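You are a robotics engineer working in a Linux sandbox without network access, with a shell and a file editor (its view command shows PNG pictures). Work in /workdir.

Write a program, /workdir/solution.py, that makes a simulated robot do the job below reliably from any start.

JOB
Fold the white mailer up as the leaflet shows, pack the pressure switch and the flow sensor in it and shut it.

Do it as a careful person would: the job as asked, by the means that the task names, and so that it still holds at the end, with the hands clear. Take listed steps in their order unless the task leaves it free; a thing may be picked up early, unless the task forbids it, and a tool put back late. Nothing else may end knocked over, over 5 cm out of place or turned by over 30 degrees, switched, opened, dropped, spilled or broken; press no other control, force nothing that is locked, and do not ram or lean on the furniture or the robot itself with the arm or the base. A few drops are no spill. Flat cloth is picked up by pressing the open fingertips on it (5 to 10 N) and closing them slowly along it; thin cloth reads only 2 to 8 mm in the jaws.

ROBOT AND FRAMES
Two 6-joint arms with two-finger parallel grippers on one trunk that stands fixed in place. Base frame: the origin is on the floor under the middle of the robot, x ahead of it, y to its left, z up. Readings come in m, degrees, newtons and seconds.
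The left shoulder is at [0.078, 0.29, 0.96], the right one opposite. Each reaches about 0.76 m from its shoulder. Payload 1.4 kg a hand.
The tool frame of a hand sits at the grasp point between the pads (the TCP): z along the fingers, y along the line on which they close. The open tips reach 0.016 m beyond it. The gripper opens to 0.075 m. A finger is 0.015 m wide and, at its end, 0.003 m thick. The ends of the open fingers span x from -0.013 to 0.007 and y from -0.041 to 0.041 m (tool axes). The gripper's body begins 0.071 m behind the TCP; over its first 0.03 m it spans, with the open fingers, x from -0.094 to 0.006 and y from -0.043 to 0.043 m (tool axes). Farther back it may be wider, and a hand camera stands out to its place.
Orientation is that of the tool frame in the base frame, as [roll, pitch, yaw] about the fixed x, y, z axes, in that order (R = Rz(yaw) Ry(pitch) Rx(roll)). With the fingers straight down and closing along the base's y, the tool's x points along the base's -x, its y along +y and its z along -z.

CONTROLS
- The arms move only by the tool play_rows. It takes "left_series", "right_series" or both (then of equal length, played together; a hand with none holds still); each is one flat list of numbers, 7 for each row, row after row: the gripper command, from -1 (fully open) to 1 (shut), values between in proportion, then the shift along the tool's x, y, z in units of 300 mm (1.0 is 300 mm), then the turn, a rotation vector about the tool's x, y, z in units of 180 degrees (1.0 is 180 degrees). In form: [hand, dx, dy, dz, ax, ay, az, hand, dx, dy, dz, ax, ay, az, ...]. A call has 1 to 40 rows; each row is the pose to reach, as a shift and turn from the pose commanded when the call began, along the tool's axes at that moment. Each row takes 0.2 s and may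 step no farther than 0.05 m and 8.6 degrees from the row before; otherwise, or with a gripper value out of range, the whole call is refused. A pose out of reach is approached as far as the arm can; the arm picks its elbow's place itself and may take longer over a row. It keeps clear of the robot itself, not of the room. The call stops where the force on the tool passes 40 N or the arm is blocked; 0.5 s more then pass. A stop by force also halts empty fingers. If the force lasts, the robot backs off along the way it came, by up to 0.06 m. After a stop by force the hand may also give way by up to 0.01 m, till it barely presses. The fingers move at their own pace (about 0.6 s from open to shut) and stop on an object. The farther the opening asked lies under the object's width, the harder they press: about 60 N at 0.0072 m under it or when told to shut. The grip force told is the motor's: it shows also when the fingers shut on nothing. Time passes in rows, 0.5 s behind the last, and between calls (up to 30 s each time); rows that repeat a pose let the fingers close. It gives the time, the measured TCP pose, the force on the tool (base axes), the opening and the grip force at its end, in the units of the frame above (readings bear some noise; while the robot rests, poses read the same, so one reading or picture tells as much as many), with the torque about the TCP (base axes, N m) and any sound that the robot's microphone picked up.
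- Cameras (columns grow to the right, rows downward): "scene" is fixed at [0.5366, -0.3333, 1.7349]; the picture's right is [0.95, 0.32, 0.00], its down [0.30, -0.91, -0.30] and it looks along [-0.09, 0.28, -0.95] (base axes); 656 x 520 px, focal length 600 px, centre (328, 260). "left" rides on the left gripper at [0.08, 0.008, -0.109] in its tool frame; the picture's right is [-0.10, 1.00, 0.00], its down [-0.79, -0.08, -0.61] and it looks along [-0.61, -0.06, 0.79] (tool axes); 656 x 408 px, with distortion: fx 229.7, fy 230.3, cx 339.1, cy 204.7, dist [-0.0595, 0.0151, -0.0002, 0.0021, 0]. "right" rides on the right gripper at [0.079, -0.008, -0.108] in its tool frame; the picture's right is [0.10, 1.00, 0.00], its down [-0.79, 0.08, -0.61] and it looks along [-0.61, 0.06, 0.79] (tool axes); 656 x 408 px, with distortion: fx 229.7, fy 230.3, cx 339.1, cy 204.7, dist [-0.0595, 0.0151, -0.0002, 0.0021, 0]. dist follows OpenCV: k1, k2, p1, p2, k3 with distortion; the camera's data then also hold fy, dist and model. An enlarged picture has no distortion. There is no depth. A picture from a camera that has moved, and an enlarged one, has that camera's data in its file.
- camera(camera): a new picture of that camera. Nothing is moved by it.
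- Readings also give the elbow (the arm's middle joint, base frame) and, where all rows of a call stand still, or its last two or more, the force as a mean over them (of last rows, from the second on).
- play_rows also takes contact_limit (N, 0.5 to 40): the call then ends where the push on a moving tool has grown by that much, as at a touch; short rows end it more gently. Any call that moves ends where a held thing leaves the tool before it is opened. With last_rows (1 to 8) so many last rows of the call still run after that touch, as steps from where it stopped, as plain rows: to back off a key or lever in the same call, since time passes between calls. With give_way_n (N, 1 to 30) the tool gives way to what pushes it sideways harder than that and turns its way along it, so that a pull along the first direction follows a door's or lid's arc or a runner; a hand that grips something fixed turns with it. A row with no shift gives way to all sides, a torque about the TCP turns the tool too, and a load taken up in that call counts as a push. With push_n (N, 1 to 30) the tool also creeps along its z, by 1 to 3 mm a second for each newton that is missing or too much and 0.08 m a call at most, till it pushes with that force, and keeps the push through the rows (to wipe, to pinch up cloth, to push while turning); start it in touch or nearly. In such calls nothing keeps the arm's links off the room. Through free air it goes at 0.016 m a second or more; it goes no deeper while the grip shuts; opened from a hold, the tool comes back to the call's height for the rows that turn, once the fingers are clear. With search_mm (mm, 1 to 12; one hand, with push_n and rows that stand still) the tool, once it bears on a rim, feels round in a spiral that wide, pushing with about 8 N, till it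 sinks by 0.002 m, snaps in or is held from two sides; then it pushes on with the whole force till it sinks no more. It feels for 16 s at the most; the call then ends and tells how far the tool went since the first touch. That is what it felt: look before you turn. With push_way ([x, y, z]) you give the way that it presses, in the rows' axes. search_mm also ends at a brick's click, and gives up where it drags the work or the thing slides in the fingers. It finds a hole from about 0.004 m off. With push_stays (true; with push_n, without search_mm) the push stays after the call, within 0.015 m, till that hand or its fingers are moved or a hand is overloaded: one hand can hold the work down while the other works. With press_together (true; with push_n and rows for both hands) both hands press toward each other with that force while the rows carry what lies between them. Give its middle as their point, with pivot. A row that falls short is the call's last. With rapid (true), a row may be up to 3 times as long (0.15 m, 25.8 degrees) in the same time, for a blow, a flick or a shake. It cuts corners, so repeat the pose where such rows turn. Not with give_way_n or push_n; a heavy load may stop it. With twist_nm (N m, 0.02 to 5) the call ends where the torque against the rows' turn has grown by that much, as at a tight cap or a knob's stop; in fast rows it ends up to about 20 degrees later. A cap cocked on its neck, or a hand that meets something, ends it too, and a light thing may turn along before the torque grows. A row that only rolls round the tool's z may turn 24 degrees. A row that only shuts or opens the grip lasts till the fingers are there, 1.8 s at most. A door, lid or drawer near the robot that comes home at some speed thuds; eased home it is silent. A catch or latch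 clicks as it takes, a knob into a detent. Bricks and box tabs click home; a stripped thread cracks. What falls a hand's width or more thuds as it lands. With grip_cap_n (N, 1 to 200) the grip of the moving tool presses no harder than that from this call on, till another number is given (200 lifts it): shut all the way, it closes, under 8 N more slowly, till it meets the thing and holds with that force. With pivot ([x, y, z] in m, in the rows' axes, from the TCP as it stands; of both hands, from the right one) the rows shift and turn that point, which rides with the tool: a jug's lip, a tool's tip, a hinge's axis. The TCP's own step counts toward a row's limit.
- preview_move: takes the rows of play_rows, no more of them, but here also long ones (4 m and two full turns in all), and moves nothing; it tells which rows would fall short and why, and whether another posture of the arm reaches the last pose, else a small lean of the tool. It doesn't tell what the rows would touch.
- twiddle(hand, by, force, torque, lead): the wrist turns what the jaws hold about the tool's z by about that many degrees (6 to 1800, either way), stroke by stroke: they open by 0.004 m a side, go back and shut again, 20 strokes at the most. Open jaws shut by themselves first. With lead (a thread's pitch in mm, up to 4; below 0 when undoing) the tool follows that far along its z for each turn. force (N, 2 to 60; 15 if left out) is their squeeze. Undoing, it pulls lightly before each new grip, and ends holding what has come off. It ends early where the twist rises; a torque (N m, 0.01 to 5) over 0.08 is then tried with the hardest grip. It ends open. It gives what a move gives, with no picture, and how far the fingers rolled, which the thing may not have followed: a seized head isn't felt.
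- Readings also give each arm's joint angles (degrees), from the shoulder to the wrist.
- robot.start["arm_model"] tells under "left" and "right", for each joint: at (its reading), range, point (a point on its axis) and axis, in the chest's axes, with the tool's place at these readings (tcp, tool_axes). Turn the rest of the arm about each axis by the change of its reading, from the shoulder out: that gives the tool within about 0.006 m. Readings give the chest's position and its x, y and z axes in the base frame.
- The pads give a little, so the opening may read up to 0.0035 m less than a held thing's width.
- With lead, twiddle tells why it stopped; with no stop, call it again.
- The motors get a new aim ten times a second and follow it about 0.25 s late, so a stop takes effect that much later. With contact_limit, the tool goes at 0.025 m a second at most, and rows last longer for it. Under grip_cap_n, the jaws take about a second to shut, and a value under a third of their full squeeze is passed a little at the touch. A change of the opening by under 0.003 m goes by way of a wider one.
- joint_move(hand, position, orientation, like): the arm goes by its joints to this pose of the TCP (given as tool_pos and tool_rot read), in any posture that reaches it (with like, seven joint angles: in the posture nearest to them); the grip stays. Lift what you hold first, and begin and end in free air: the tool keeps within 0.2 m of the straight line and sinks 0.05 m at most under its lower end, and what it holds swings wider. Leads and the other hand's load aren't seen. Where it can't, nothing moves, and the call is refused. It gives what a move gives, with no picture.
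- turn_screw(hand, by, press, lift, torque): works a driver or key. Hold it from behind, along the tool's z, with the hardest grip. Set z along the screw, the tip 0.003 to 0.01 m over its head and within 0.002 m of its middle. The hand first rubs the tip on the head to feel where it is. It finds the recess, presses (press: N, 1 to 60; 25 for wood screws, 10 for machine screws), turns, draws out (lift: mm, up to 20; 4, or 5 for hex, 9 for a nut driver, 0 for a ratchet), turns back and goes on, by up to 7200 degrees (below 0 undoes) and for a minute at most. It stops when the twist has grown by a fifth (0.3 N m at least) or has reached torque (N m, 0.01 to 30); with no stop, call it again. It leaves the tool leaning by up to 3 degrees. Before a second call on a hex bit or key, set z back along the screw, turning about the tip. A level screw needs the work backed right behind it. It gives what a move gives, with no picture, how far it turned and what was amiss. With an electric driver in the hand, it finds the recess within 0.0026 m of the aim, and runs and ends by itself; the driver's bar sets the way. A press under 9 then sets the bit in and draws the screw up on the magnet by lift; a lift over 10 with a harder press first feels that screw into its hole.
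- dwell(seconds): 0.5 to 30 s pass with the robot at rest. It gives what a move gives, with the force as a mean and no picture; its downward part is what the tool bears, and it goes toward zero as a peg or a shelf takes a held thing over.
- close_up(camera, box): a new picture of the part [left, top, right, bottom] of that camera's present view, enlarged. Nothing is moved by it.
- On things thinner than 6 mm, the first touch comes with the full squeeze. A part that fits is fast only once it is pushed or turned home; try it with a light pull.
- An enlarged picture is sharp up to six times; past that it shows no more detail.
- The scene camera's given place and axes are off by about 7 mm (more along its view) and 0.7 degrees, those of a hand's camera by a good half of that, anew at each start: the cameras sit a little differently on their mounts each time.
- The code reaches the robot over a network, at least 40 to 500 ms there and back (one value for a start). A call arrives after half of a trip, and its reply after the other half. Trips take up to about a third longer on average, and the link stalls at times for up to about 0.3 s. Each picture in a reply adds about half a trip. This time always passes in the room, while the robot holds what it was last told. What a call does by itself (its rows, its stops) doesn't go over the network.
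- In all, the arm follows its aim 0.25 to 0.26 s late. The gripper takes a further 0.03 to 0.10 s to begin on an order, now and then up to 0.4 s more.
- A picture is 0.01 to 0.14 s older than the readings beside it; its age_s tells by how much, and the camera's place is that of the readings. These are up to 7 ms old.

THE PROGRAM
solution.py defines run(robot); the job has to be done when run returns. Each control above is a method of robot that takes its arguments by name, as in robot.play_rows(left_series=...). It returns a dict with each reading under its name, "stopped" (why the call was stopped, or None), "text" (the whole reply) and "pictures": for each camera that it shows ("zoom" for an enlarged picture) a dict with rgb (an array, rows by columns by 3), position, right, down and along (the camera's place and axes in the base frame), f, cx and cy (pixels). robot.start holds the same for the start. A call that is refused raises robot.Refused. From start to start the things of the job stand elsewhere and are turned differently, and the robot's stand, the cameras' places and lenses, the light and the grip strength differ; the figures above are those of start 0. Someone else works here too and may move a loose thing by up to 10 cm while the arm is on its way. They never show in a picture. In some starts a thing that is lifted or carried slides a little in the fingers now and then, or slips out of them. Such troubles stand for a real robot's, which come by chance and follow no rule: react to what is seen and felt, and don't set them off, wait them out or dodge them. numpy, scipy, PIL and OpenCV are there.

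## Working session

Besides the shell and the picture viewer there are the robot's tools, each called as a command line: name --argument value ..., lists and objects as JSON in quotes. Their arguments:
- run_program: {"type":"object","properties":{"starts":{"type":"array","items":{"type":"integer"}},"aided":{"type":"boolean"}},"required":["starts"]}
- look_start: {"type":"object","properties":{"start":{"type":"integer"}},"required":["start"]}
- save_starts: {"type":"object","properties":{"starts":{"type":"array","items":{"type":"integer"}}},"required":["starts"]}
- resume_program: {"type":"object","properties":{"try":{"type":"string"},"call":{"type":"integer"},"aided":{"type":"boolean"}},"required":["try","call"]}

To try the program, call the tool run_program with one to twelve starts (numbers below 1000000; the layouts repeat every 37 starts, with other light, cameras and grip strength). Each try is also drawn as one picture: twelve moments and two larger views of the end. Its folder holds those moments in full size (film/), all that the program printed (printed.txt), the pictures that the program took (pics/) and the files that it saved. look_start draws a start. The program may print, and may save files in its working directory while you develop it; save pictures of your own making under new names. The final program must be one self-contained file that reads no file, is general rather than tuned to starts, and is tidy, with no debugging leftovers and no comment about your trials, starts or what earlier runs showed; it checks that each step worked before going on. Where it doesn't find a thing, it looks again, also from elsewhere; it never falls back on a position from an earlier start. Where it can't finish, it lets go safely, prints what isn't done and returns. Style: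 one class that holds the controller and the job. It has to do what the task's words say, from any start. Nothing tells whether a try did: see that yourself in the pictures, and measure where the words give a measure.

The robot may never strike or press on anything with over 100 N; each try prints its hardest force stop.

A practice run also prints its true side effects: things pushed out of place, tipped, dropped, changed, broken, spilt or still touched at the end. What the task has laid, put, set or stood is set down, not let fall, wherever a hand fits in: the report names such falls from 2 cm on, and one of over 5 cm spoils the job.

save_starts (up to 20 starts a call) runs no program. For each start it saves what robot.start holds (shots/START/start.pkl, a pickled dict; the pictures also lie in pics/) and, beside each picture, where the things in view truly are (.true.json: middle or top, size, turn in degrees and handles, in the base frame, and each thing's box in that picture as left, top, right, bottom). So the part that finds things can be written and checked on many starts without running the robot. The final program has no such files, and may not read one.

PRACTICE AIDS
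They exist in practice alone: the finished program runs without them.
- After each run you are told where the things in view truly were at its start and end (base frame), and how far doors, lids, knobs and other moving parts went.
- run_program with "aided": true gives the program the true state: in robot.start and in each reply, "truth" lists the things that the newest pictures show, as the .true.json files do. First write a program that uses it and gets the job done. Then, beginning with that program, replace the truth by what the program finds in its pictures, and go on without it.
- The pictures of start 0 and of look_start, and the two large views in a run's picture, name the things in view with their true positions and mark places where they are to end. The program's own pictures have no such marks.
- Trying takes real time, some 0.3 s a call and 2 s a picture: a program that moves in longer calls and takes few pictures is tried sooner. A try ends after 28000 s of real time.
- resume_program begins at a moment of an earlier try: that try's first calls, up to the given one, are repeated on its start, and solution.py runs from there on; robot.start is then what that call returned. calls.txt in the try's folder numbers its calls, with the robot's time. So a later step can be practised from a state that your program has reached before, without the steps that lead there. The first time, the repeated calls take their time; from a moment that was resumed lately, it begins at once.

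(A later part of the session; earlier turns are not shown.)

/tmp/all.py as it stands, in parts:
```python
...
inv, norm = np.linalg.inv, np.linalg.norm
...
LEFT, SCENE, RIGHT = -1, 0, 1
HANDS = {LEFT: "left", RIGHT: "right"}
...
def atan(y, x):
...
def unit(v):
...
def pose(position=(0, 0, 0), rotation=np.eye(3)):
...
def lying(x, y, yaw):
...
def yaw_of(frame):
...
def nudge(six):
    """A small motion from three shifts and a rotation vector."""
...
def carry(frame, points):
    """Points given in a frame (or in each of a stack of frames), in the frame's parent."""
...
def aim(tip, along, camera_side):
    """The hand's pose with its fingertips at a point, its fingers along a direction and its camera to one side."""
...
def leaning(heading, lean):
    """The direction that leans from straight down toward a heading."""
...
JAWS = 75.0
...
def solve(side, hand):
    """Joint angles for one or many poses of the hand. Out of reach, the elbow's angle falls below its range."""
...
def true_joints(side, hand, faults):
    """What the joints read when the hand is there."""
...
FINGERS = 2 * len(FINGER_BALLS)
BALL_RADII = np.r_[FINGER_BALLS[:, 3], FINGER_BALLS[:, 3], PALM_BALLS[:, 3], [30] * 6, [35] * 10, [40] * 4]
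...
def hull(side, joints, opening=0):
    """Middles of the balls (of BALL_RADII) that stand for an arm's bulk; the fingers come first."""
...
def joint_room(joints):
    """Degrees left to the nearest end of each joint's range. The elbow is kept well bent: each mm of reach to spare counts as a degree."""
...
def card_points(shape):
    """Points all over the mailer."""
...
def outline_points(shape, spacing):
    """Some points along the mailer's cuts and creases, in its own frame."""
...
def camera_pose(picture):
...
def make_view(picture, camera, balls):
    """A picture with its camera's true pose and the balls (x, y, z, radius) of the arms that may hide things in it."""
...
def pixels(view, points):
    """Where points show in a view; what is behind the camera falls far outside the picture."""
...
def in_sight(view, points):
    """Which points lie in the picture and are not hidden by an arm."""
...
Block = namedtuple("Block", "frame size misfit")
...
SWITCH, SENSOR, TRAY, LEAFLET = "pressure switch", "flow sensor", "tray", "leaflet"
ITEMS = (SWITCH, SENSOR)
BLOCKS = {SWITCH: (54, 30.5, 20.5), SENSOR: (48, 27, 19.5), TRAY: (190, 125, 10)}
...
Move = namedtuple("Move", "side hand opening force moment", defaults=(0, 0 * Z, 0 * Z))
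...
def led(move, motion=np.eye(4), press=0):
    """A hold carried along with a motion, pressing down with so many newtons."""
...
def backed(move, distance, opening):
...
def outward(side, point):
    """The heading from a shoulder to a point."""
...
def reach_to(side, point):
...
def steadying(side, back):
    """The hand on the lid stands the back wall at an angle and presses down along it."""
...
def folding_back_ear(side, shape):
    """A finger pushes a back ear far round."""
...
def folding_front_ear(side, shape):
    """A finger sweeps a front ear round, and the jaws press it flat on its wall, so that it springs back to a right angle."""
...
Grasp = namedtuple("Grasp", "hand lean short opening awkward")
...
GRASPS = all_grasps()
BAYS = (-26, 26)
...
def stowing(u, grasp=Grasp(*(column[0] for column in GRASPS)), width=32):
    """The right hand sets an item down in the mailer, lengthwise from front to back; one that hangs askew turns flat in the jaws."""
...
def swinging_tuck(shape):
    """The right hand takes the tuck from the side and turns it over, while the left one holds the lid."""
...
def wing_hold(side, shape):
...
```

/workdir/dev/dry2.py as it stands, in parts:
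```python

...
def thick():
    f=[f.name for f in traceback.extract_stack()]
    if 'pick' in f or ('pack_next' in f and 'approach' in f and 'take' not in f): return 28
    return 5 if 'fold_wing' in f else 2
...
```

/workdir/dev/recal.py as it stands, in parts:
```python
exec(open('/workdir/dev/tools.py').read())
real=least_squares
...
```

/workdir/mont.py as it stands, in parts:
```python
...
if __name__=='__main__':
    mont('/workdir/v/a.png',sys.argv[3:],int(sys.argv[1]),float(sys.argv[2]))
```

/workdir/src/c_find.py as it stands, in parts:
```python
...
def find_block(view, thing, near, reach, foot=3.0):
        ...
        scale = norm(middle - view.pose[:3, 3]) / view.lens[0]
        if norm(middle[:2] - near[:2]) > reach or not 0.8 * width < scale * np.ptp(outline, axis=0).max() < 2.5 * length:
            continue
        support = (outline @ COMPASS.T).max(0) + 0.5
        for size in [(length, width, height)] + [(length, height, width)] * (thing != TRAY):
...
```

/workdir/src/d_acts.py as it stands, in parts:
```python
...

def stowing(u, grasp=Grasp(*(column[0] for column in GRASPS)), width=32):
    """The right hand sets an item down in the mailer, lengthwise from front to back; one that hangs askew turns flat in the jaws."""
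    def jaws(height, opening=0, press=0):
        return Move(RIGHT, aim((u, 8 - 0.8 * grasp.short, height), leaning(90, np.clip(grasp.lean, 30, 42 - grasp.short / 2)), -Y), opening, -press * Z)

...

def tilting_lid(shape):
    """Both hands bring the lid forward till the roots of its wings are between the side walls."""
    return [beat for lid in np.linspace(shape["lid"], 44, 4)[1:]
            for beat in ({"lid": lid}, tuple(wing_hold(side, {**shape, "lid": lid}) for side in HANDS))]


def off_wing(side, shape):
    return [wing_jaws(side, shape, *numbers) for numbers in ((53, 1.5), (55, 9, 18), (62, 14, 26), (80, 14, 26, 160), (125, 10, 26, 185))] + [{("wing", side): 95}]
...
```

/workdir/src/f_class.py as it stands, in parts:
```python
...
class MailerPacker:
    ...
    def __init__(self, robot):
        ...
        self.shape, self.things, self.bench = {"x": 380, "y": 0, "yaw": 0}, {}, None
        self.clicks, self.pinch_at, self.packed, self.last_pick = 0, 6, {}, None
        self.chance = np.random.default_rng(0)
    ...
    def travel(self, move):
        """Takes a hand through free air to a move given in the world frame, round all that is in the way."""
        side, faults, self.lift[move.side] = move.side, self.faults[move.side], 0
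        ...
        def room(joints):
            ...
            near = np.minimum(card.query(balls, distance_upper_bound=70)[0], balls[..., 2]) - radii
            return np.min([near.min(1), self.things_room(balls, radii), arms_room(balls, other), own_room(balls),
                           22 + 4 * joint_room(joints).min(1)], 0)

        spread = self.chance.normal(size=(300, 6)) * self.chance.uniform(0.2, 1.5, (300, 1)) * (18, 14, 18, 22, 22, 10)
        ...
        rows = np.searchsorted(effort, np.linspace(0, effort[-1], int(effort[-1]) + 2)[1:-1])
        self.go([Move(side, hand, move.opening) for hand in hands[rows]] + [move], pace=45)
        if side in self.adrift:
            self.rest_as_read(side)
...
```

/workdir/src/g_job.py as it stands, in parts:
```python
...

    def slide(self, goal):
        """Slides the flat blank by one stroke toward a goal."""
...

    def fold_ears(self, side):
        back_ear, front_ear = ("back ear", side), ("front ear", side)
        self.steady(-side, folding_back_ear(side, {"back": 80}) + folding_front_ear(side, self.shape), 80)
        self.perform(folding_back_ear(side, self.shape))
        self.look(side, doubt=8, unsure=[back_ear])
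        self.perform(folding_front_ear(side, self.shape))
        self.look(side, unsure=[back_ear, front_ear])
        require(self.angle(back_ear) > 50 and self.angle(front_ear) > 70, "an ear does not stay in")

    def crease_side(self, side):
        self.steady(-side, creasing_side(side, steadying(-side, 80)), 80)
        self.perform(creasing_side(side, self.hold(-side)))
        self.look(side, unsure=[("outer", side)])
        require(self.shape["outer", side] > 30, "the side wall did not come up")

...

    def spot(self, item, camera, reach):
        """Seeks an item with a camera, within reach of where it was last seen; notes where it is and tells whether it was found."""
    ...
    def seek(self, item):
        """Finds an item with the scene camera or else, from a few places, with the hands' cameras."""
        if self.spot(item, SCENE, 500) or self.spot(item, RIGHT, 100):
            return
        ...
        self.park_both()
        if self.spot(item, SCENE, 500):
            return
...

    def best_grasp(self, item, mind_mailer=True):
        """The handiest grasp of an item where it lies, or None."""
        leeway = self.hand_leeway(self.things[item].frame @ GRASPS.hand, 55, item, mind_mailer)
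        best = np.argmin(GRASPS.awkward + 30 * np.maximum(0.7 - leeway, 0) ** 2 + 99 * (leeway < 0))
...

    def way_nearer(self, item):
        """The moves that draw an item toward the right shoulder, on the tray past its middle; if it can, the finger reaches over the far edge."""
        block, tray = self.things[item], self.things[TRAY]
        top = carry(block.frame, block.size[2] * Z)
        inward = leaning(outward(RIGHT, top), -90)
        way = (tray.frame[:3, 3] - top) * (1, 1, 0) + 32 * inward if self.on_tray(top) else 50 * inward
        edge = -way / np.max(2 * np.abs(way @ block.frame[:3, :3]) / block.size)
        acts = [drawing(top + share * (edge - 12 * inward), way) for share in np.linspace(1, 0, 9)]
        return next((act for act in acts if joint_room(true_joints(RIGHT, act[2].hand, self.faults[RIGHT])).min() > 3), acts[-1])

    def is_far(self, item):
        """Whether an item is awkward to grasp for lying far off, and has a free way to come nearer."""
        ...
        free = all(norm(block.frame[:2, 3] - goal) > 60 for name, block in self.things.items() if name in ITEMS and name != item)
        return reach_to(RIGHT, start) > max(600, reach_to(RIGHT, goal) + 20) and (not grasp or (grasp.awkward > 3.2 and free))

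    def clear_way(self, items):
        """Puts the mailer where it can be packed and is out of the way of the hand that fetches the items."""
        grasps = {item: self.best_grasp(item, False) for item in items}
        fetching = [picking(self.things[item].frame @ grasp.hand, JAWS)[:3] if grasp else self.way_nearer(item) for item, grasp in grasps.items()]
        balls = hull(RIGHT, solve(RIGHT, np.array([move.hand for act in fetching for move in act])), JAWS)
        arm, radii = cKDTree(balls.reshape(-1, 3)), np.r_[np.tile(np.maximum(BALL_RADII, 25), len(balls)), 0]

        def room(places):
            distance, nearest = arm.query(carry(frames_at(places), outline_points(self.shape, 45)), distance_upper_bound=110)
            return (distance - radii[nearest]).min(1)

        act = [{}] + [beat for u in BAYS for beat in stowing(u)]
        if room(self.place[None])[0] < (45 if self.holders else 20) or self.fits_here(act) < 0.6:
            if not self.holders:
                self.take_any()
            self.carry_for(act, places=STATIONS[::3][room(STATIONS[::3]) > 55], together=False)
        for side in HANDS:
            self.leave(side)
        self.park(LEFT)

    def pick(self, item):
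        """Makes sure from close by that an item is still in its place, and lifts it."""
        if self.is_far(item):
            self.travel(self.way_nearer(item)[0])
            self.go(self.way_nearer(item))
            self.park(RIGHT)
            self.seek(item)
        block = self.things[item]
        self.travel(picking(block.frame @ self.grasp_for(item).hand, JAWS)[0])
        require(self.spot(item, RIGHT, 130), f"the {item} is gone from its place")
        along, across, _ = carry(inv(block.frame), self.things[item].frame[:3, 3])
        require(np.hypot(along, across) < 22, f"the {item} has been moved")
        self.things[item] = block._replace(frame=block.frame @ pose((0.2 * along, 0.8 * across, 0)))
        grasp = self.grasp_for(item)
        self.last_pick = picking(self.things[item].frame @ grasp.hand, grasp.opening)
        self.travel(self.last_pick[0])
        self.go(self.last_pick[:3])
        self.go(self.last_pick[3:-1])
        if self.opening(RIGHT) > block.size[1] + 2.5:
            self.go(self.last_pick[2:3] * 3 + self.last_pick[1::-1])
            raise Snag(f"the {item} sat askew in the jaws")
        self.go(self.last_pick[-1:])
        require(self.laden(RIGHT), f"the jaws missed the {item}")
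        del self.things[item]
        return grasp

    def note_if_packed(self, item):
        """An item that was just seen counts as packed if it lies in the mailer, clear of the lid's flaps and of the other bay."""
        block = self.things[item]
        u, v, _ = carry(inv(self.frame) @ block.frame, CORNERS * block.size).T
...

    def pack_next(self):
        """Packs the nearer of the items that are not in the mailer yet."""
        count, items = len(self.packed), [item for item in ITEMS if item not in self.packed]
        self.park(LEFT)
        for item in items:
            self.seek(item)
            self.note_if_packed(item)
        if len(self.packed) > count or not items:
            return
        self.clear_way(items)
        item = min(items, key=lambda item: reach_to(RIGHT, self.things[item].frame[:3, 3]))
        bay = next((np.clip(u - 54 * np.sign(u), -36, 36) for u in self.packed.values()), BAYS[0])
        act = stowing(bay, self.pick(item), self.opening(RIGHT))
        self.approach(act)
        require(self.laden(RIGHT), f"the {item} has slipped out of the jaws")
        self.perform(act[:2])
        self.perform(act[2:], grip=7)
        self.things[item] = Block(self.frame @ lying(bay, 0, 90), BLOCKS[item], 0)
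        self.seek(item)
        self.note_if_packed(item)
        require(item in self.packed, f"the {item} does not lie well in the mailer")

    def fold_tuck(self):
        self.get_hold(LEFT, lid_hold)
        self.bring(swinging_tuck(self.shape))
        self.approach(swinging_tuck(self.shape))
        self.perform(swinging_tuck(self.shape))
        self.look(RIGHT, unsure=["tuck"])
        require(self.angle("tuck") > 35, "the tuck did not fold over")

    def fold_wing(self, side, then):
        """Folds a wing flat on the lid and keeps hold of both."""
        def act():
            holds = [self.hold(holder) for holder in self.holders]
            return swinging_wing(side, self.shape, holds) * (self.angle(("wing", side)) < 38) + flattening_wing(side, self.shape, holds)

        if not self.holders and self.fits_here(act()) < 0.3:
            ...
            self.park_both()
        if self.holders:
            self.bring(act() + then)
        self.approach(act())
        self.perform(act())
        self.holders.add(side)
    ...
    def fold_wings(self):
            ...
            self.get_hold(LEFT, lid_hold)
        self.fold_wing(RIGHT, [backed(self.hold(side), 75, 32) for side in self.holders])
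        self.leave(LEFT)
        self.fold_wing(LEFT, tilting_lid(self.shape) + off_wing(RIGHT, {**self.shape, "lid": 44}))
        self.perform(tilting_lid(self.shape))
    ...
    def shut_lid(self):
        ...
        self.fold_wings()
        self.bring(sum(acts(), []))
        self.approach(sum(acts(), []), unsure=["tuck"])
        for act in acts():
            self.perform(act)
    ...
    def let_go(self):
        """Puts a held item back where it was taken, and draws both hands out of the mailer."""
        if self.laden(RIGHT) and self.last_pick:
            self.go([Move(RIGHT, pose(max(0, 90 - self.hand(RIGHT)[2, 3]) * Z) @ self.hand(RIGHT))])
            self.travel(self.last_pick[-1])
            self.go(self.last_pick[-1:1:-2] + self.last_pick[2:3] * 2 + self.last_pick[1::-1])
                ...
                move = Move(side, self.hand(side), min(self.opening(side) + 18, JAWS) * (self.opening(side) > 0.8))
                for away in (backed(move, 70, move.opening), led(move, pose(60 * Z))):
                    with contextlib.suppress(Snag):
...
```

```bash
cd /workdir && cat >> dev/tools.py <<'EOF'
def pic_of(run,call):
    """the picture file taken by a camera/close_up call"""
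    calls=[l.split() for l in open(f'/workdir/runs/{run}/calls.txt') if l[0].isdigit()]
    k=sum(c[-1]=='close_up' for c in calls if int(c[0])<=call)
    return sorted(glob.glob(f'/workdir/runs/{run}/pics/*zoom.png'))[k-1]
EOF
cat > /tmp/t.py <<'EOF'
exec(open('/workdir/dev/tools.py').read())
ims=[]
for run,c in (('122_start58',233),('122_start51',271),('122_start73',229),('122_start62',625)):
    p=state(run,f'c{c}'); P=load(pic_of(run,c+2)); v=make_view(P,camera_pose(P)@nudge(p.faults[SCENE]),None)
    b=find_block(v,SENSOR,p.frame[:3,3],100,0); E=inv(p.frame)@b.frame; print(E[:3,3],yaw_of(E),b.size,b.misfit)
    im=v.rgb[:,:,::-1].copy()
    for o in patches(v,SENSOR): cv2.polylines(im,[o],True,(0,255,0),1)
    for q in pixels(v,carry(b.frame,CORNERS*b.size)): cv2.circle(im,tuple(q.astype(int)),3,(0,0,255),-1)
    ims.append(cv2.resize(im,(420,333)))
cv2.imwrite('/workdir/v/a.png',np.vstack([np.hstack(ims[:2]),np.hstack(ims[2:])]))
EOF
python3 /tmp/t.py; sed -n 92,108p src/c_find.py
```

```text
COMPASS = np.column_stack([cos(np.arange(0, 360, 10)), sin(np.arange(0, 360, 10))])


def patches(view, thing):
    """Outlines of the patches that have a thing's colour."""
    rgb = cv2.GaussianBlur(view.rgb.astype(np.float32), (0, 0), 0.8) + 8
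    red, green, blue = np.moveaxis(rgb, -1, 0)
    if thing == SWITCH:
        masks = [(red > 1.3 * green) & (red > 1.4 * blue) & (green > 0.95 * blue)]
    elif thing == TRAY:
        masks = [(blue > 1.65 * red) & (blue > 1.25 * green)]
    else:
        switch = np.zeros(red.shape, np.uint8)
        for outline in patches(view, SWITCH):
            cv2.fillConvexPoly(switch, outline, 1)
        masks = [(rgb.max(-1) < share * np.percentile(blue, 70)) & (switch == 0) for share in (0.25, 0.31, 0.37, 0.44, 0.55)]
    masks = [cv2.morphologyEx(np.uint8(mask), cv2.MORPH_CLOSE, np.ones((5, 5))) for mask in masks]Traceback (most recent call last):
  File "/tmp/t.py", line 5, in <module>
    b=find_block(v,SENSOR,p.frame[:3,3],100,0); E=inv(p.frame)@b.frame; print(E[:3,3],yaw_of(E),b.size,b.misfit)
                                                               ^^^^^^^
AttributeError: 'NoneType' object has no attribute 'frame'
```

View /workdir/v/a.png

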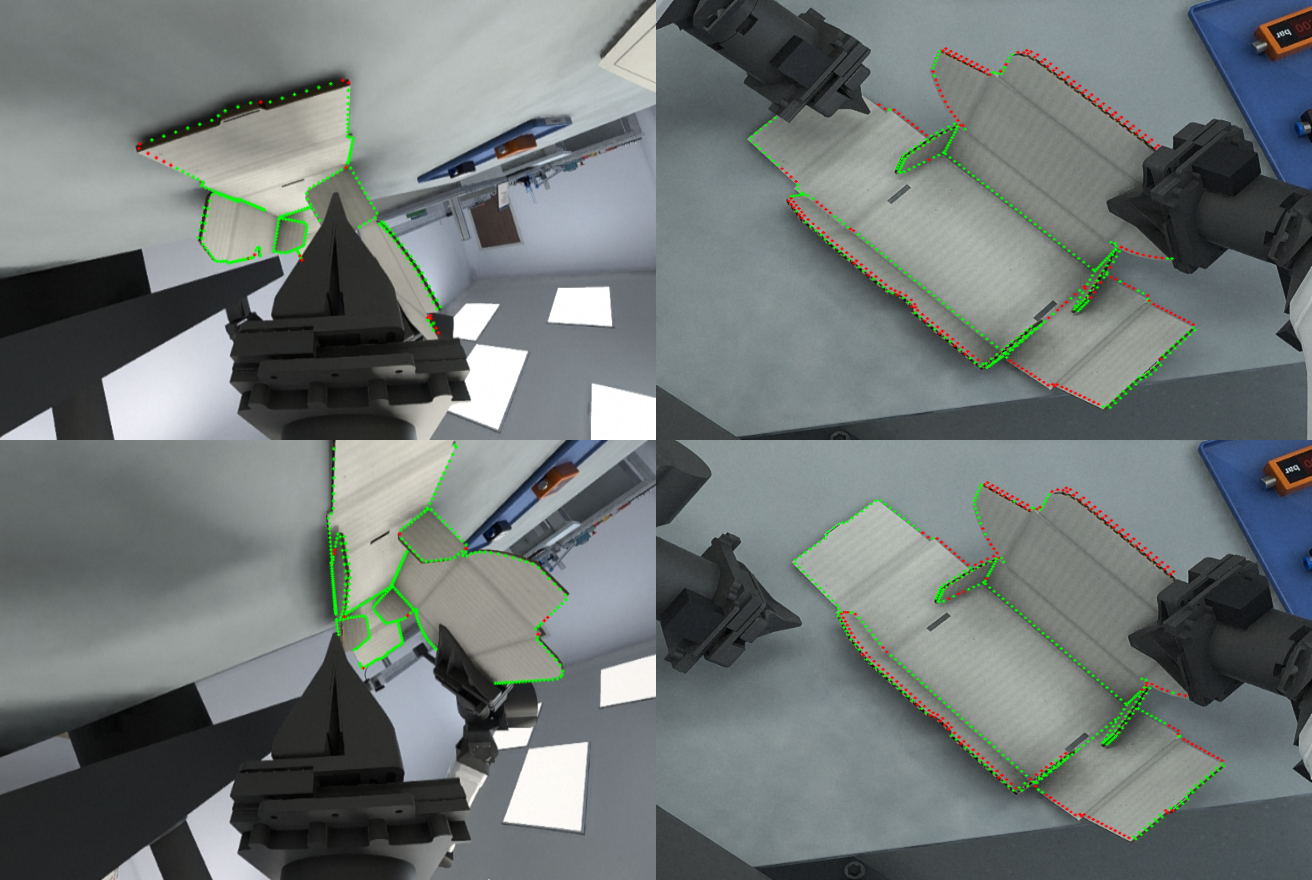

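```bash
cd /workdir && sed -i 's/p.frame\[:3,3\],100,0)/p.frame[:3,3],600,0)/; s/(420,333)/(300,238)/' /tmp/t.py && sed -i "s/np.vstack(\[np.hstack(ims\[:2\]),np.hstack(ims\[2:\])\])/np.hstack(ims)/" /tmp/t.py && python3 /tmp/t.py; grep -n "balls" src/b_vis.py
```

```text
[-207.    77.6   -0.4] -171.06474617179842 (48, 27, 19.5) 1.4771867229270397
[-33.6 -18.4  -0.6] -151.75047815912902 (48, 27, 19.5) 2.684183444954362
[-349.1  304.5   -0.2] 162.62750218213776 (48, 27, 19.5) 1.6926274868970974
[-461.4  210.    -0.4] 169.08251412801178 (48, 27, 19.5) 1.8223494310994852
5:View = namedtuple("View", "rgb tone lens pose balls")
15:def make_view(picture, camera, balls):
16:    """A picture with its camera's true pose and the balls (x, y, z, radius) of the arms that may hide things in it."""
20:    return View(rgb, tone, lens, camera, balls)
42:    rays, balls = points - view.pose[:3, 3], view.balls[:, :3] - view.pose[:3, 3]
43:    depth = unit(rays) @ balls.T
44:    hidden = ((balls ** 2).sum(1) - depth ** 2 < (1.15 * view.balls[:, 3]) ** 2) & (depth > 0) & (depth < norm(rays, axis=-1)[..., None])
```

View /workdir/v/a.png

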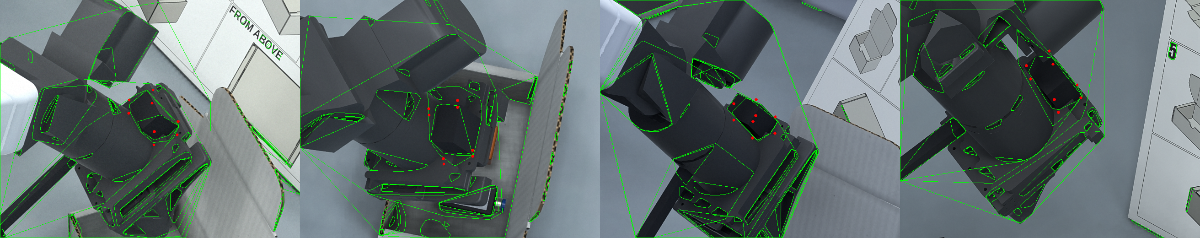

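```bash
cd /workdir && sed -n 33,56p src/b_vis.py
```

```text
def sample(image, at, outside=np.nan):
    return cv2.remap(image, at.astype(np.float32), None, cv2.INTER_LINEAR, borderValue=[outside] * 3)


def in_sight(view, points):
    """Which points lie in the picture and are not hidden by an arm."""
    at = pixels(view, points)
    rays, balls = points - view.pose[:3, 3], view.balls[:, :3] - view.pose[:3, 3]
    depth = unit(rays) @ balls.T
    hidden = ((balls ** 2).sum(1) - depth ** 2 < (1.15 * view.balls[:, 3]) ** 2) & (depth > 0) & (depth < norm(rays, axis=-1)[..., None])
    return (at > 4).all(-1) & (at < np.array(view.tone.shape[::-1]) - 5).all(-1) & ~hidden.any(-1)


def visible_edges(view, shape):
    """The mailer's edges as a view would show them. Polarity: 1 if it darkens across the edge, -1 if it brightens, else 0."""
    frames, eye = panel_frames(shape), view.pose[:3, 3]
    middle, outward = on_panels(frames, RIM_PANEL, RIM), on_panels(frames, RIM_PANEL, RIM_OUTWARD, 0)
    face = frames[RIM_PANEL, :3, 2]
    along, ray = np.cross(face, outward), unit(eye - middle)
    face = face * np.sign((face * ray).sum(1, keepdims=True))
    aside = unit(np.cross(along, ray))
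    aside *= np.sign((aside * outward).sum(1, keepdims=True))
```

```bash
cd /workdir && python3 - <<'EOF'
exec(open('dev/sub.py').read())
sub('c','''        if norm(middle[:2] - near[:2]) > reach or not 0.8 * width < scale * np.ptp(outline, axis=0).max() < 2.5 * length:
            continue
''','''        likely = norm(middle[:2] - near[:2]) < reach and 0.8 * width < scale * np.ptp(outline, axis=0).max() < 2.5 * length
        if not likely or not (thing != SENSOR or in_sight(view, middle[None])[0]):  # Parts of the arms are as black as the sensor.
            continue
'''.replace('not (thing != SENSOR or in_sight(view, middle[None])[0])','(thing == SENSOR and not in_sight(view, middle[None])[0])'))
# acts
redef('d','picking','''
def picking(side, hand, opening):
    """A hand comes down on an item, takes it and lifts it; backward, this sets it down."""
    over = Move(side, pose(25 * Z) @ hand, opening)
    return [led(backed(over, 40, opening), pose(10 * Z)), over, Move(side, hand, opening)] + [Move(side, hand)] * 6 + [Move(side, pose(45 * Z) @ hand)]
''')
redef('d','drawing','''
def drawing(side, start, way):
    """A finger, which reaches farther than the jaws can grasp, presses on an item and draws it along."""
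    def finger(point, height, press=0, drag=0):
        heading = outward(side, point)
        return Move(side, aim(point + height * Z, leaning(heading, 55), leaning(heading + 90 * side, 90)), 0, drag * unit(way) - press * Z)

    goal = start + way
    return [finger(start, 50), finger(start, 10), finger(start, 0, 4), finger(start, 0, 5, 4), finger(goal, 0, 5, 4), finger(goal, 0, 3),
            finger(goal, 10), finger(goal, 50)]
''')
sub('d','def stowing(u, grasp','def stowing(side, u, grasp')
sub('d','"""The right hand sets an item down','"""A hand sets an item down')
sub('d','return Move(RIGHT, aim((u, 8 - 0.8','return Move(side, aim((u, 8 - 0.8')
redef('d','tilting_lid','''
def tilting_lid(shape):
    """Both hands bring the lid forward, and the back wall with it, till the roots of the wings are between the side walls."""
    ends = (shape["back"], shape["lid"]), (91, max(38, shape["lid"]))
    stages = [{"back": back, "lid": lid} for back, lid in np.linspace(*ends, 4)[1:]]
    return [beat for stage in stages for beat in (stage, tuple(wing_hold(side, {**shape, **stage}) for side in HANDS))]
''')
# travel
sub('f','''            return np.min([near.min(1), self.things_room(balls, radii), arms_room(balls, other), own_room(balls),
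                           22 + 4 * joint_room(joints).min(1)], 0)
''','''            low = np.maximum(10, 35 - balls[:, 0, 2] / 10 * self.laden(side))
            return np.min([near.min(1), self.things_room(balls, radii), arms_room(balls, other), own_room(balls),
                           22 + 4 * joint_room(joints).min(1), low], 0)
''')
sub('f','round all that is in the way."""','round all that is in the way; an item is carried low."""')
sub('f','''        self.go([Move(side, hand, move.opening) for hand in hands[rows]] + [move], pace=45)
''','''        openings = [max(move.opening, self.moves[side].opening)] * 2 + [move.opening] * len(rows)
        self.go([Move(side, hand, opening) for hand, opening in zip(hands[rows], openings)] + [move], pace=45)
''')
redef('f','hand_leeway','''
    def hand_leeway(self, side, hands, item, mind_mailer):
        """A hand's leeway (1 is enough) at each of these poses on an item."""
        moves = picking(side, hands, 55)
        least = joint_room(true_joints(side, np.array([move.hand for move in moves[:3] + moves[-1:]]), self.faults[side])).min((0, 2)) / 6
        alive = np.flatnonzero(least > 0)
        balls = hull(side, solve(side, hands[alive]), moves[0].opening)
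        rooms = [block_room(block, balls) for name, block in self.things.items() if name not in (item, TRAY)]
        rooms += [body_room(balls)] + mind_mailer * [cKDTree(card_points(self.shape)).query(balls, distance_upper_bound=70)[0]]
        below = np.minimum(balls[..., 2], block_room(self.things[TRAY], balls)) - BALL_RADII
        least[alive] = np.min([least[alive], (np.min(rooms, 0) - BALL_RADII).min(1) / 10, below[:, FINGERS:].min(1) / 8], 0)
        return least
''')
sub('f','self.clicks, self.pinch_at, self.packed, self.last_pick = 0, 6, {}, None','''self.clicks, self.pinch_at = 0, 6
        self.packed, self.lifted, self.last_pick = {}, set(), None''')
# job
sub('g','''    def slide(self, goal):''','''    def make_ready(self, plan, then=list, **doubts):
        """Brings the held mailer to where there is room for a planned act and for what comes then, and approaches it."""
        for _ in range(3):
            if self.holders:
                self.bring(plan() + then())
            self.approach(plan(), **doubts)
            if self.fits_here(plan() + then()) > 0.2:
                return

    def slide(self, goal):''')
redef('g','fold_ears','''
    def fold_ears(self, side):
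        back_ear, front_ear = ("back ear", side), ("front ear", side)
        for _ in range(3):
            self.steady(-side, folding_back_ear(side, {"back": 80}) + folding_front_ear(side, self.shape), 80)
            if self.angle(back_ear) < 60:
                self.perform(folding_back_ear(side, self.shape))
                self.look(side, doubt=8, unsure=[back_ear])
            self.perform([steadying(-side, self.shape["back"] + self.shape["lid"] / 2)] + folding_front_ear(side, self.shape))
            self.look(side, unsure=[back_ear, front_ear])
            if self.angle(back_ear) > 50 and self.angle(front_ear) > 70:
                return
        raise Snag("an ear does not stay in")
''')
sub('g','''    def spot(self, item, camera, reach):''','''    def in_mailer(self, item):
        return (np.abs(carry(inv(self.frame), self.things[item].frame[:3, 3])[:2]) < (80, 52)).all()

    def spot(self, item, camera, reach):''')
sub('g','if self.spot(item, SCENE, 500) or self.spot(item, RIGHT, 100):','if self.spot(item, SCENE, 500):')
redef('g','best_grasp','''
    def fetcher(self, item):
        """The hand that is to fetch an item."""
        point = self.things[item].frame[:3, 3]
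        return LEFT if point[1] > 50 and reach_to(RIGHT, point) > 590 else RIGHT

    def best_grasp(self, item, mind_mailer=True):
        """The handiest grasp of an item where it lies, or None."""
        leeway = self.hand_leeway(self.fetcher(item), self.things[item].frame @ GRASPS.hand, item, mind_mailer)
        best = np.argmin(GRASPS.awkward + 30 * np.maximum(0.7 - leeway, 0) ** 2 + 99 * (leeway < 0))
        return Grasp(*(column[best] for column in GRASPS)) if leeway[best] >= 0 else None
''')
redef('g','way_nearer','''
    def way_nearer(self, item):
        """The moves that draw an item toward the shoulder, on the tray past its middle; if it can, the finger reaches over the far edge."""
        side, block, tray = self.fetcher(item), self.things[item], self.things[TRAY]
        top = carry(block.frame, block.size[2] * Z)
        inward = leaning(outward(side, top), -90)
        way = (tray.frame[:3, 3] - top) * (1, 1, 0) + 32 * inward if self.on_tray(top) else 50 * inward
        edge = -way / np.max(2 * np.abs(way @ block.frame[:3, :3]) / block.size)
        acts = [drawing(side, top + share * (edge - 12 * inward), way) for share in np.linspace(1, 0, 9)]
        return next((act for act in acts if joint_room(true_joints(side, act[2].hand, self.faults[side])).min() > 3), acts[-1])
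''')
sub('g','''        return reach_to(RIGHT, start) > max(600, reach_to(RIGHT, goal) + 20) and (not grasp or (grasp.awkward > 3.2 and free))''',
'''        now, then = (reach_to(moves[0].side, point) for point in (start, goal))
        return now > max(600, then + 20) and not self.in_mailer(item) and (not grasp or (grasp.awkward > 3.2 and free))''')
redef('g','clear_way','''
    def clear_way(self, items):
        """Puts the mailer where it can be packed, out of the way of the hand that fetches the items and with its front toward them."""
        def fetching(item):
            grasp = self.best_grasp(item, False)
            return picking(self.fetcher(item), self.things[item].frame @ grasp.hand, JAWS)[:3] if grasp else self.way_nearer(item)

        balls = np.array([hull(move.side, solve(move.side, move.hand), JAWS) for item in items for move in fetching(item)])
        arm, radii = cKDTree(balls.reshape(-1, 3)), np.r_[np.tile(np.maximum(BALL_RADII, 25), len(balls)), 0]

        def room(places):
            distance, nearest = arm.query(carry(frames_at(places), outline_points(self.shape, 45)), distance_upper_bound=110)
            return (distance - radii[nearest]).min(1)

        def averted(places):
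            u, v, _ = carry(inv(frames_at(places)), self.things[items[0]].frame[:3, 3]).T
            return np.maximum(atan(v, np.abs(u)), 0) / 60

        here, act = self.place[None], [{}] + [beat for u in BAYS for beat in stowing(self.fetcher(items[0]), u)]
        if room(here)[0] < 20 or self.fits_here(act) < 0.6 or (self.holders and (room(here)[0] < 45 or averted(here)[0] > 0.4)):
            if not self.holders:
                self.take_any()
            self.carry_for(act, places=STATIONS[::3][room(STATIONS[::3]) > 55], together=False, drawback=averted)
        for side in HANDS:
            self.leave(side)
        self.park(-self.fetcher(items[0]))
''')
redef('f','station','''
    def station(self, act, places=STATIONS, together=True, drawback=lambda places: 0):
        """The best place for the mailer in an act, and the act's leeway there."""
        goals, least, cramp = self.leeway(act, places, together)
        best = np.argmin(cramp + drawback(goals) + norm((goals - self.place) * (1, 1, 2), axis=1) / 1500)
        return goals[best], least[best]
''')
redef('g','pick','''
    def pick(self, item):
        """Makes sure from close by that an item is still in its place, and lifts it."""
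        side = self.fetcher(item)
        if self.is_far(item):
            self.travel(self.way_nearer(item)[0])
            self.go(self.way_nearer(item))
            self.park(side)
            self.seek(item)
        side, block = self.fetcher(item), self.things[item]
        self.travel(picking(side, block.frame @ self.grasp_for(item).hand, JAWS)[0])
        require(self.spot(item, side, 130), f"the {item} is gone from its place")
        along, across, _ = carry(inv(block.frame), self.things[item].frame[:3, 3])
        require(np.hypot(along, across) < 22, f"the {item} has been moved")
        self.things[item] = block._replace(frame=block.frame @ pose((0.2 * along, 0.8 * across, 0)))
        grasp = self.grasp_for(item)
        self.last_pick = picking(side, self.things[item].frame @ grasp.hand, grasp.opening)
        self.travel(self.last_pick[0])
        self.go(self.last_pick[:3])
        self.go(self.last_pick[3:-1])
        if self.opening(side) > block.size[1] + 2.5:
            self.go(self.last_pick[2:3] * 3 + self.last_pick[1::-1])
            raise Snag(f"the {item} sat askew in the jaws")
        self.lifted.add(item)
        self.go(self.last_pick[-1:])
        require(self.laden(side), f"the jaws missed the {item}")
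        del self.things[item]
        return side, grasp
''')
redef('g','pack_next','''
    def pack_next(self):
        """Packs the nearer of the items that are not packed yet. One that has fallen into the mailer is taken up and set down anew."""
        count, items = len(self.packed), [item for item in ITEMS if item not in self.packed]
        for side in set(HANDS) - self.holders:
            self.park(side)
        for item in items:
            self.seek(item)
            if item not in self.lifted or not self.best_grasp(item):
                self.note_if_packed(item)
        if len(self.packed) > count or not items:
            return
        items.sort(key=lambda item: (not self.in_mailer(item), reach_to(RIGHT, self.things[item].frame[:3, 3])))
        if not self.in_mailer(items[0]):
            self.clear_way([item for item in items if self.fetcher(item) == self.fetcher(items[0])])
        self.stow(items[0], *self.pick(items[0]))

    def stow(self, item, side, grasp):
        bay = next((np.clip(u - 54 * np.sign(u), -36, 36) for u in self.packed.values()), BAYS[0])
        act, slipped = stowing(side, bay, grasp, self.opening(side)), f"the {item} has slipped out of the jaws"
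        self.approach(act)
        require(self.laden(side), slipped)
        self.perform(act[:2])
        self.perform(act[2:3], grip=7)
        require(self.laden(side), slipped)
        self.perform(act[3:], grip=7)
        self.lifted.remove(item)
        self.things[item] = Block(self.frame @ lying(bay, 0, 90), BLOCKS[item], 0)
        if self.spot(item, side, 100):
            self.note_if_packed(item)
        if item not in self.packed:
            self.park(side)
            self.seek(item)
            self.note_if_packed(item)
        require(item in self.packed, f"the {item} does not lie well in the mailer")
''')
sub('g','''        self.bring(swinging_tuck(self.shape))
        self.approach(swinging_tuck(self.shape))
''','''        self.make_ready(lambda: swinging_tuck(self.shape))
''')
sub('g','''            return swinging_wing(side, self.shape, holds) * (self.angle(("wing", side)) < 38) + flattening_wing(side, self.shape, holds)
''','''            swing = swinging_wing(side, self.shape, holds) if self.angle(("wing", side)) < 38 else []
            return swing + flattening_wing(side, self.shape, holds)
''')
sub('g','''        if self.holders:
            self.bring(act() + then)
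        self.approach(act())
''','''        self.make_ready(act, then)
''')
sub('g','self.fold_wing(RIGHT, [backed','self.fold_wing(RIGHT, lambda: [backed')
sub('g','self.fold_wing(LEFT, tilting_lid(self.shape) + off_wing(RIGHT, {**self.shape, "lid": 44}))','self.fold_wing(LEFT, lambda: tilting_lid(self.shape) + off_wing(RIGHT, {**self.shape, **tilting_lid(self.shape)[-2]}))')
sub('g','''        self.bring(sum(acts(), []))
        self.approach(sum(acts(), []), unsure=["tuck"])
''','''        self.make_ready(lambda: sum(acts(), []), unsure=["tuck"])
''')
sub('g','''        if self.laden(RIGHT) and self.last_pick:
            self.go([Move(RIGHT, pose(max(0, 90 - self.hand(RIGHT)[2, 3]) * Z) @ self.hand(RIGHT))])
''','''        if self.last_pick and self.laden(side := self.last_pick[0].side):
            self.go([Move(side, pose(max(0, 90 - self.hand(side)[2, 3]) * Z) @ self.hand(side))])
''')
sub('g','for away in (backed(move, 70, move.opening), led(move, pose(60 * Z))):','for away in (backed(move, 100, move.opening), backed(move, 70, move.opening), led(move, pose(60 * Z))):')
EOF
grep -h "fold_wings: L" runs/122_*/out.txt runs/111_*/out.txt | cut -c1-130; grep -h -A3 "fold_wings: R" runs/122_*/out.txt | grep -o "back=.*\|approach.*"; sed -i "s/if 'pick' in f or ('pack_next' in f and 'approach' in f and 'take' not in f)/if 'pick' in f or 'stow' in f/" dev/dry2.py; python3 dev/dry.py 13 31 1 2>&1 | cut -c1-500
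```

```text
484 fold_wings: L(-53 34 85)+2-4+1 o5.4 F3 R(53 34 85)-4-5+2 o5.4 F1 box(0, 1, 0, 1) lid=36 front? back?
421 fold_wings: L(-53 34 85)+5-4+2 o4.8 F4 R(53 34 85)-3-6+0 o5.8 F5 box(3, 1, 0, 1) lid=35 front? back?
314 fold_wings: L(-53 30 84)+3-4+0 o4.9 F2 R(53 30 84)-2-4-1 o5.3 F3 box(0, -3, 0, 0) lid=38 front? back?
297 fold_wings: L(-53 33 85)+3-3-1 o4.4 F1 R(53 33 85)-3-4-0 o5.6 F2 box(2, 2, 0, 1) lid=37 front? back?
687 fold_wings: L(-53 33 85)+4-4-1 o5.0 F3 R(53 33 85)-2-4-0 o5.5 F2 box(3, -1, -1, 1) lid=37 front? back?
321 fold_wings: L(-53 33 85)+2-3+0 o4.6 F2 R(53 33 85)-2-4-1 o5.9 F4 box(4, 0, 0, 0) lid=36 front? back?
375 fold_wings: L(-52 28 83)+1-4+0 o5.4 F2 R(52 28 83)-2-4+2 o4.6 F2 box(-3, 1, 1, 0) lid=42 front? back?
320 fold_wings: L(-52 31 84)-0-1+1 o5.0 F6 R(52 31 84)-2-2+2 o5.0 F9 box(-2, 0, 0, 0) lid=44 front? back?
354 fold_wings: L(-52 30 83)+0-2+0 o4.8 F5 R(52 30 83)+1-2+0 o4.6 F6 box(-1, 1, 0, 0) lid=42 front? back?
291 fold_wings: L(-52 35 84)-1-1+1 o5.3 F5 R(52 35 84)-2-3+3 o4.9 F4 box(-4, 1, 0, 0) lid=43 front? back?
338 fold_wings: L(-52 35 84)-2-0-1 o4.8 F6 R(52 35 84)-1-2+1 o4.8 F6 box(-3, 4, 0, 0) lid=41 front? back?
back=90 wingR=103 front?
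back=91 wingR=103 front?
approach: box(1, 6, -1, 0) LOOK 0.78/373 back~86(91) lid~40(35)
back=90 wingR=103 front?
back=90 wingR=103 front?
back=90 wingR=103 front?
back=91 wingR=103 front?
1 1.2@370,-8,-34 s s |1 |2 2.1@370,-20,-42 1.5@470,-32,-74 |3 2.5@430,-8,-82 |4 |5 3.6@410,4,-90 |6 |7 1.7@460,100,-106 |8 2.7@440,100,-90 2.8@440,52,-86 |9 3.2@370,124,-34 |10 |11 0.8@330,208,-74 |12 1.9@390,28,-90 1.8@440,-44,-102 |13 t=492 n=172 pics=79 cpu=53
31 1.4@410,40,-38 s |1 |2 2.8@510,52,-30 |3 3.2@400,76,-74 |4 |5 3.5@380,64,-82 2.5@410,28,-98 |6 |7 1.7@480,64,-110 |8 3.0@480,64,-94 |9 3.4@500,76,-58 |10 |11 0.8@360,184,-78 |12 1.9@400,52,-86 2.8@540,-20,-90 |13 t=480 n=155 pics=71 cpu=55
```

```bash
cd /workdir; ls; wc -l src/*.py; cat build.py
```

```text
ana.py
b.sh
build.py
cal1.py
cal2.py
cal3.py
cal4.py
cal5.py
chk.py
clr.py
dev
dry.py
exp
fmap.py
g1.py
geo0.py
lay.py
mk.py
mont.py
o.sh
ovl.py
pics
reach.py
rect.py
runs
shots
show.sh
solution.py
src
st1.py
start0
t1.py
t2.py
t3.py
t4.py
t5.py
v
x.py
   336 src/a_geo.py
   184 src/b_vis.py
   141 src/c_find.py
   441 src/d_acts.py
    62 src/e_plan.py
   451 src/f_class.py
   507 src/g_job.py
  2122 total
"""build.py final | build.py LAST SNAGS [STEP run...] | build.py snippet.py run:call..."""
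import sys,glob,pickle,base64,zlib
src=''.join(open(f).read() for f in sorted(glob.glob('/workdir/src/*.py'))); a=sys.argv[1:]; S=[]; snip=''
def marks(r): return [(d.split('/')[-1],pickle.load(open(d+'/marks.pkl','rb'))) for d in sorted(glob.glob(f'/workdir/runs/{r}' if '_' in r else f'/workdir/runs/{r}_*'))]
if a[0].endswith('.py'):
    snip=open(a[0]).read(); compile(snip,'snip','exec')
    for r,c in (x.split(':') for x in a[1:]): S.append(pickle.loads(marks(r)[0][1]['c'+c]))
    a=[0,0]
if a[0]!='final':
    for r in a[3:]:
        for d,M in marks(r):
            if int(a[2]) in M: S.append(pickle.loads(M[int(a[2])])); print(d,'call',S[-1][2]['n'],end='; ')
    src+=open('/workdir/dev/wrap.py').read()+f"SNIP={snip!r}\nLAST={a[0]}\nSNAGS={a[1]}\nSTATES={base64.b64encode(zlib.compress(pickle.dumps(S)))!r}\n"
compile(src,'solution.py','exec'); open('/workdir/solution.py','w').write(src)
```

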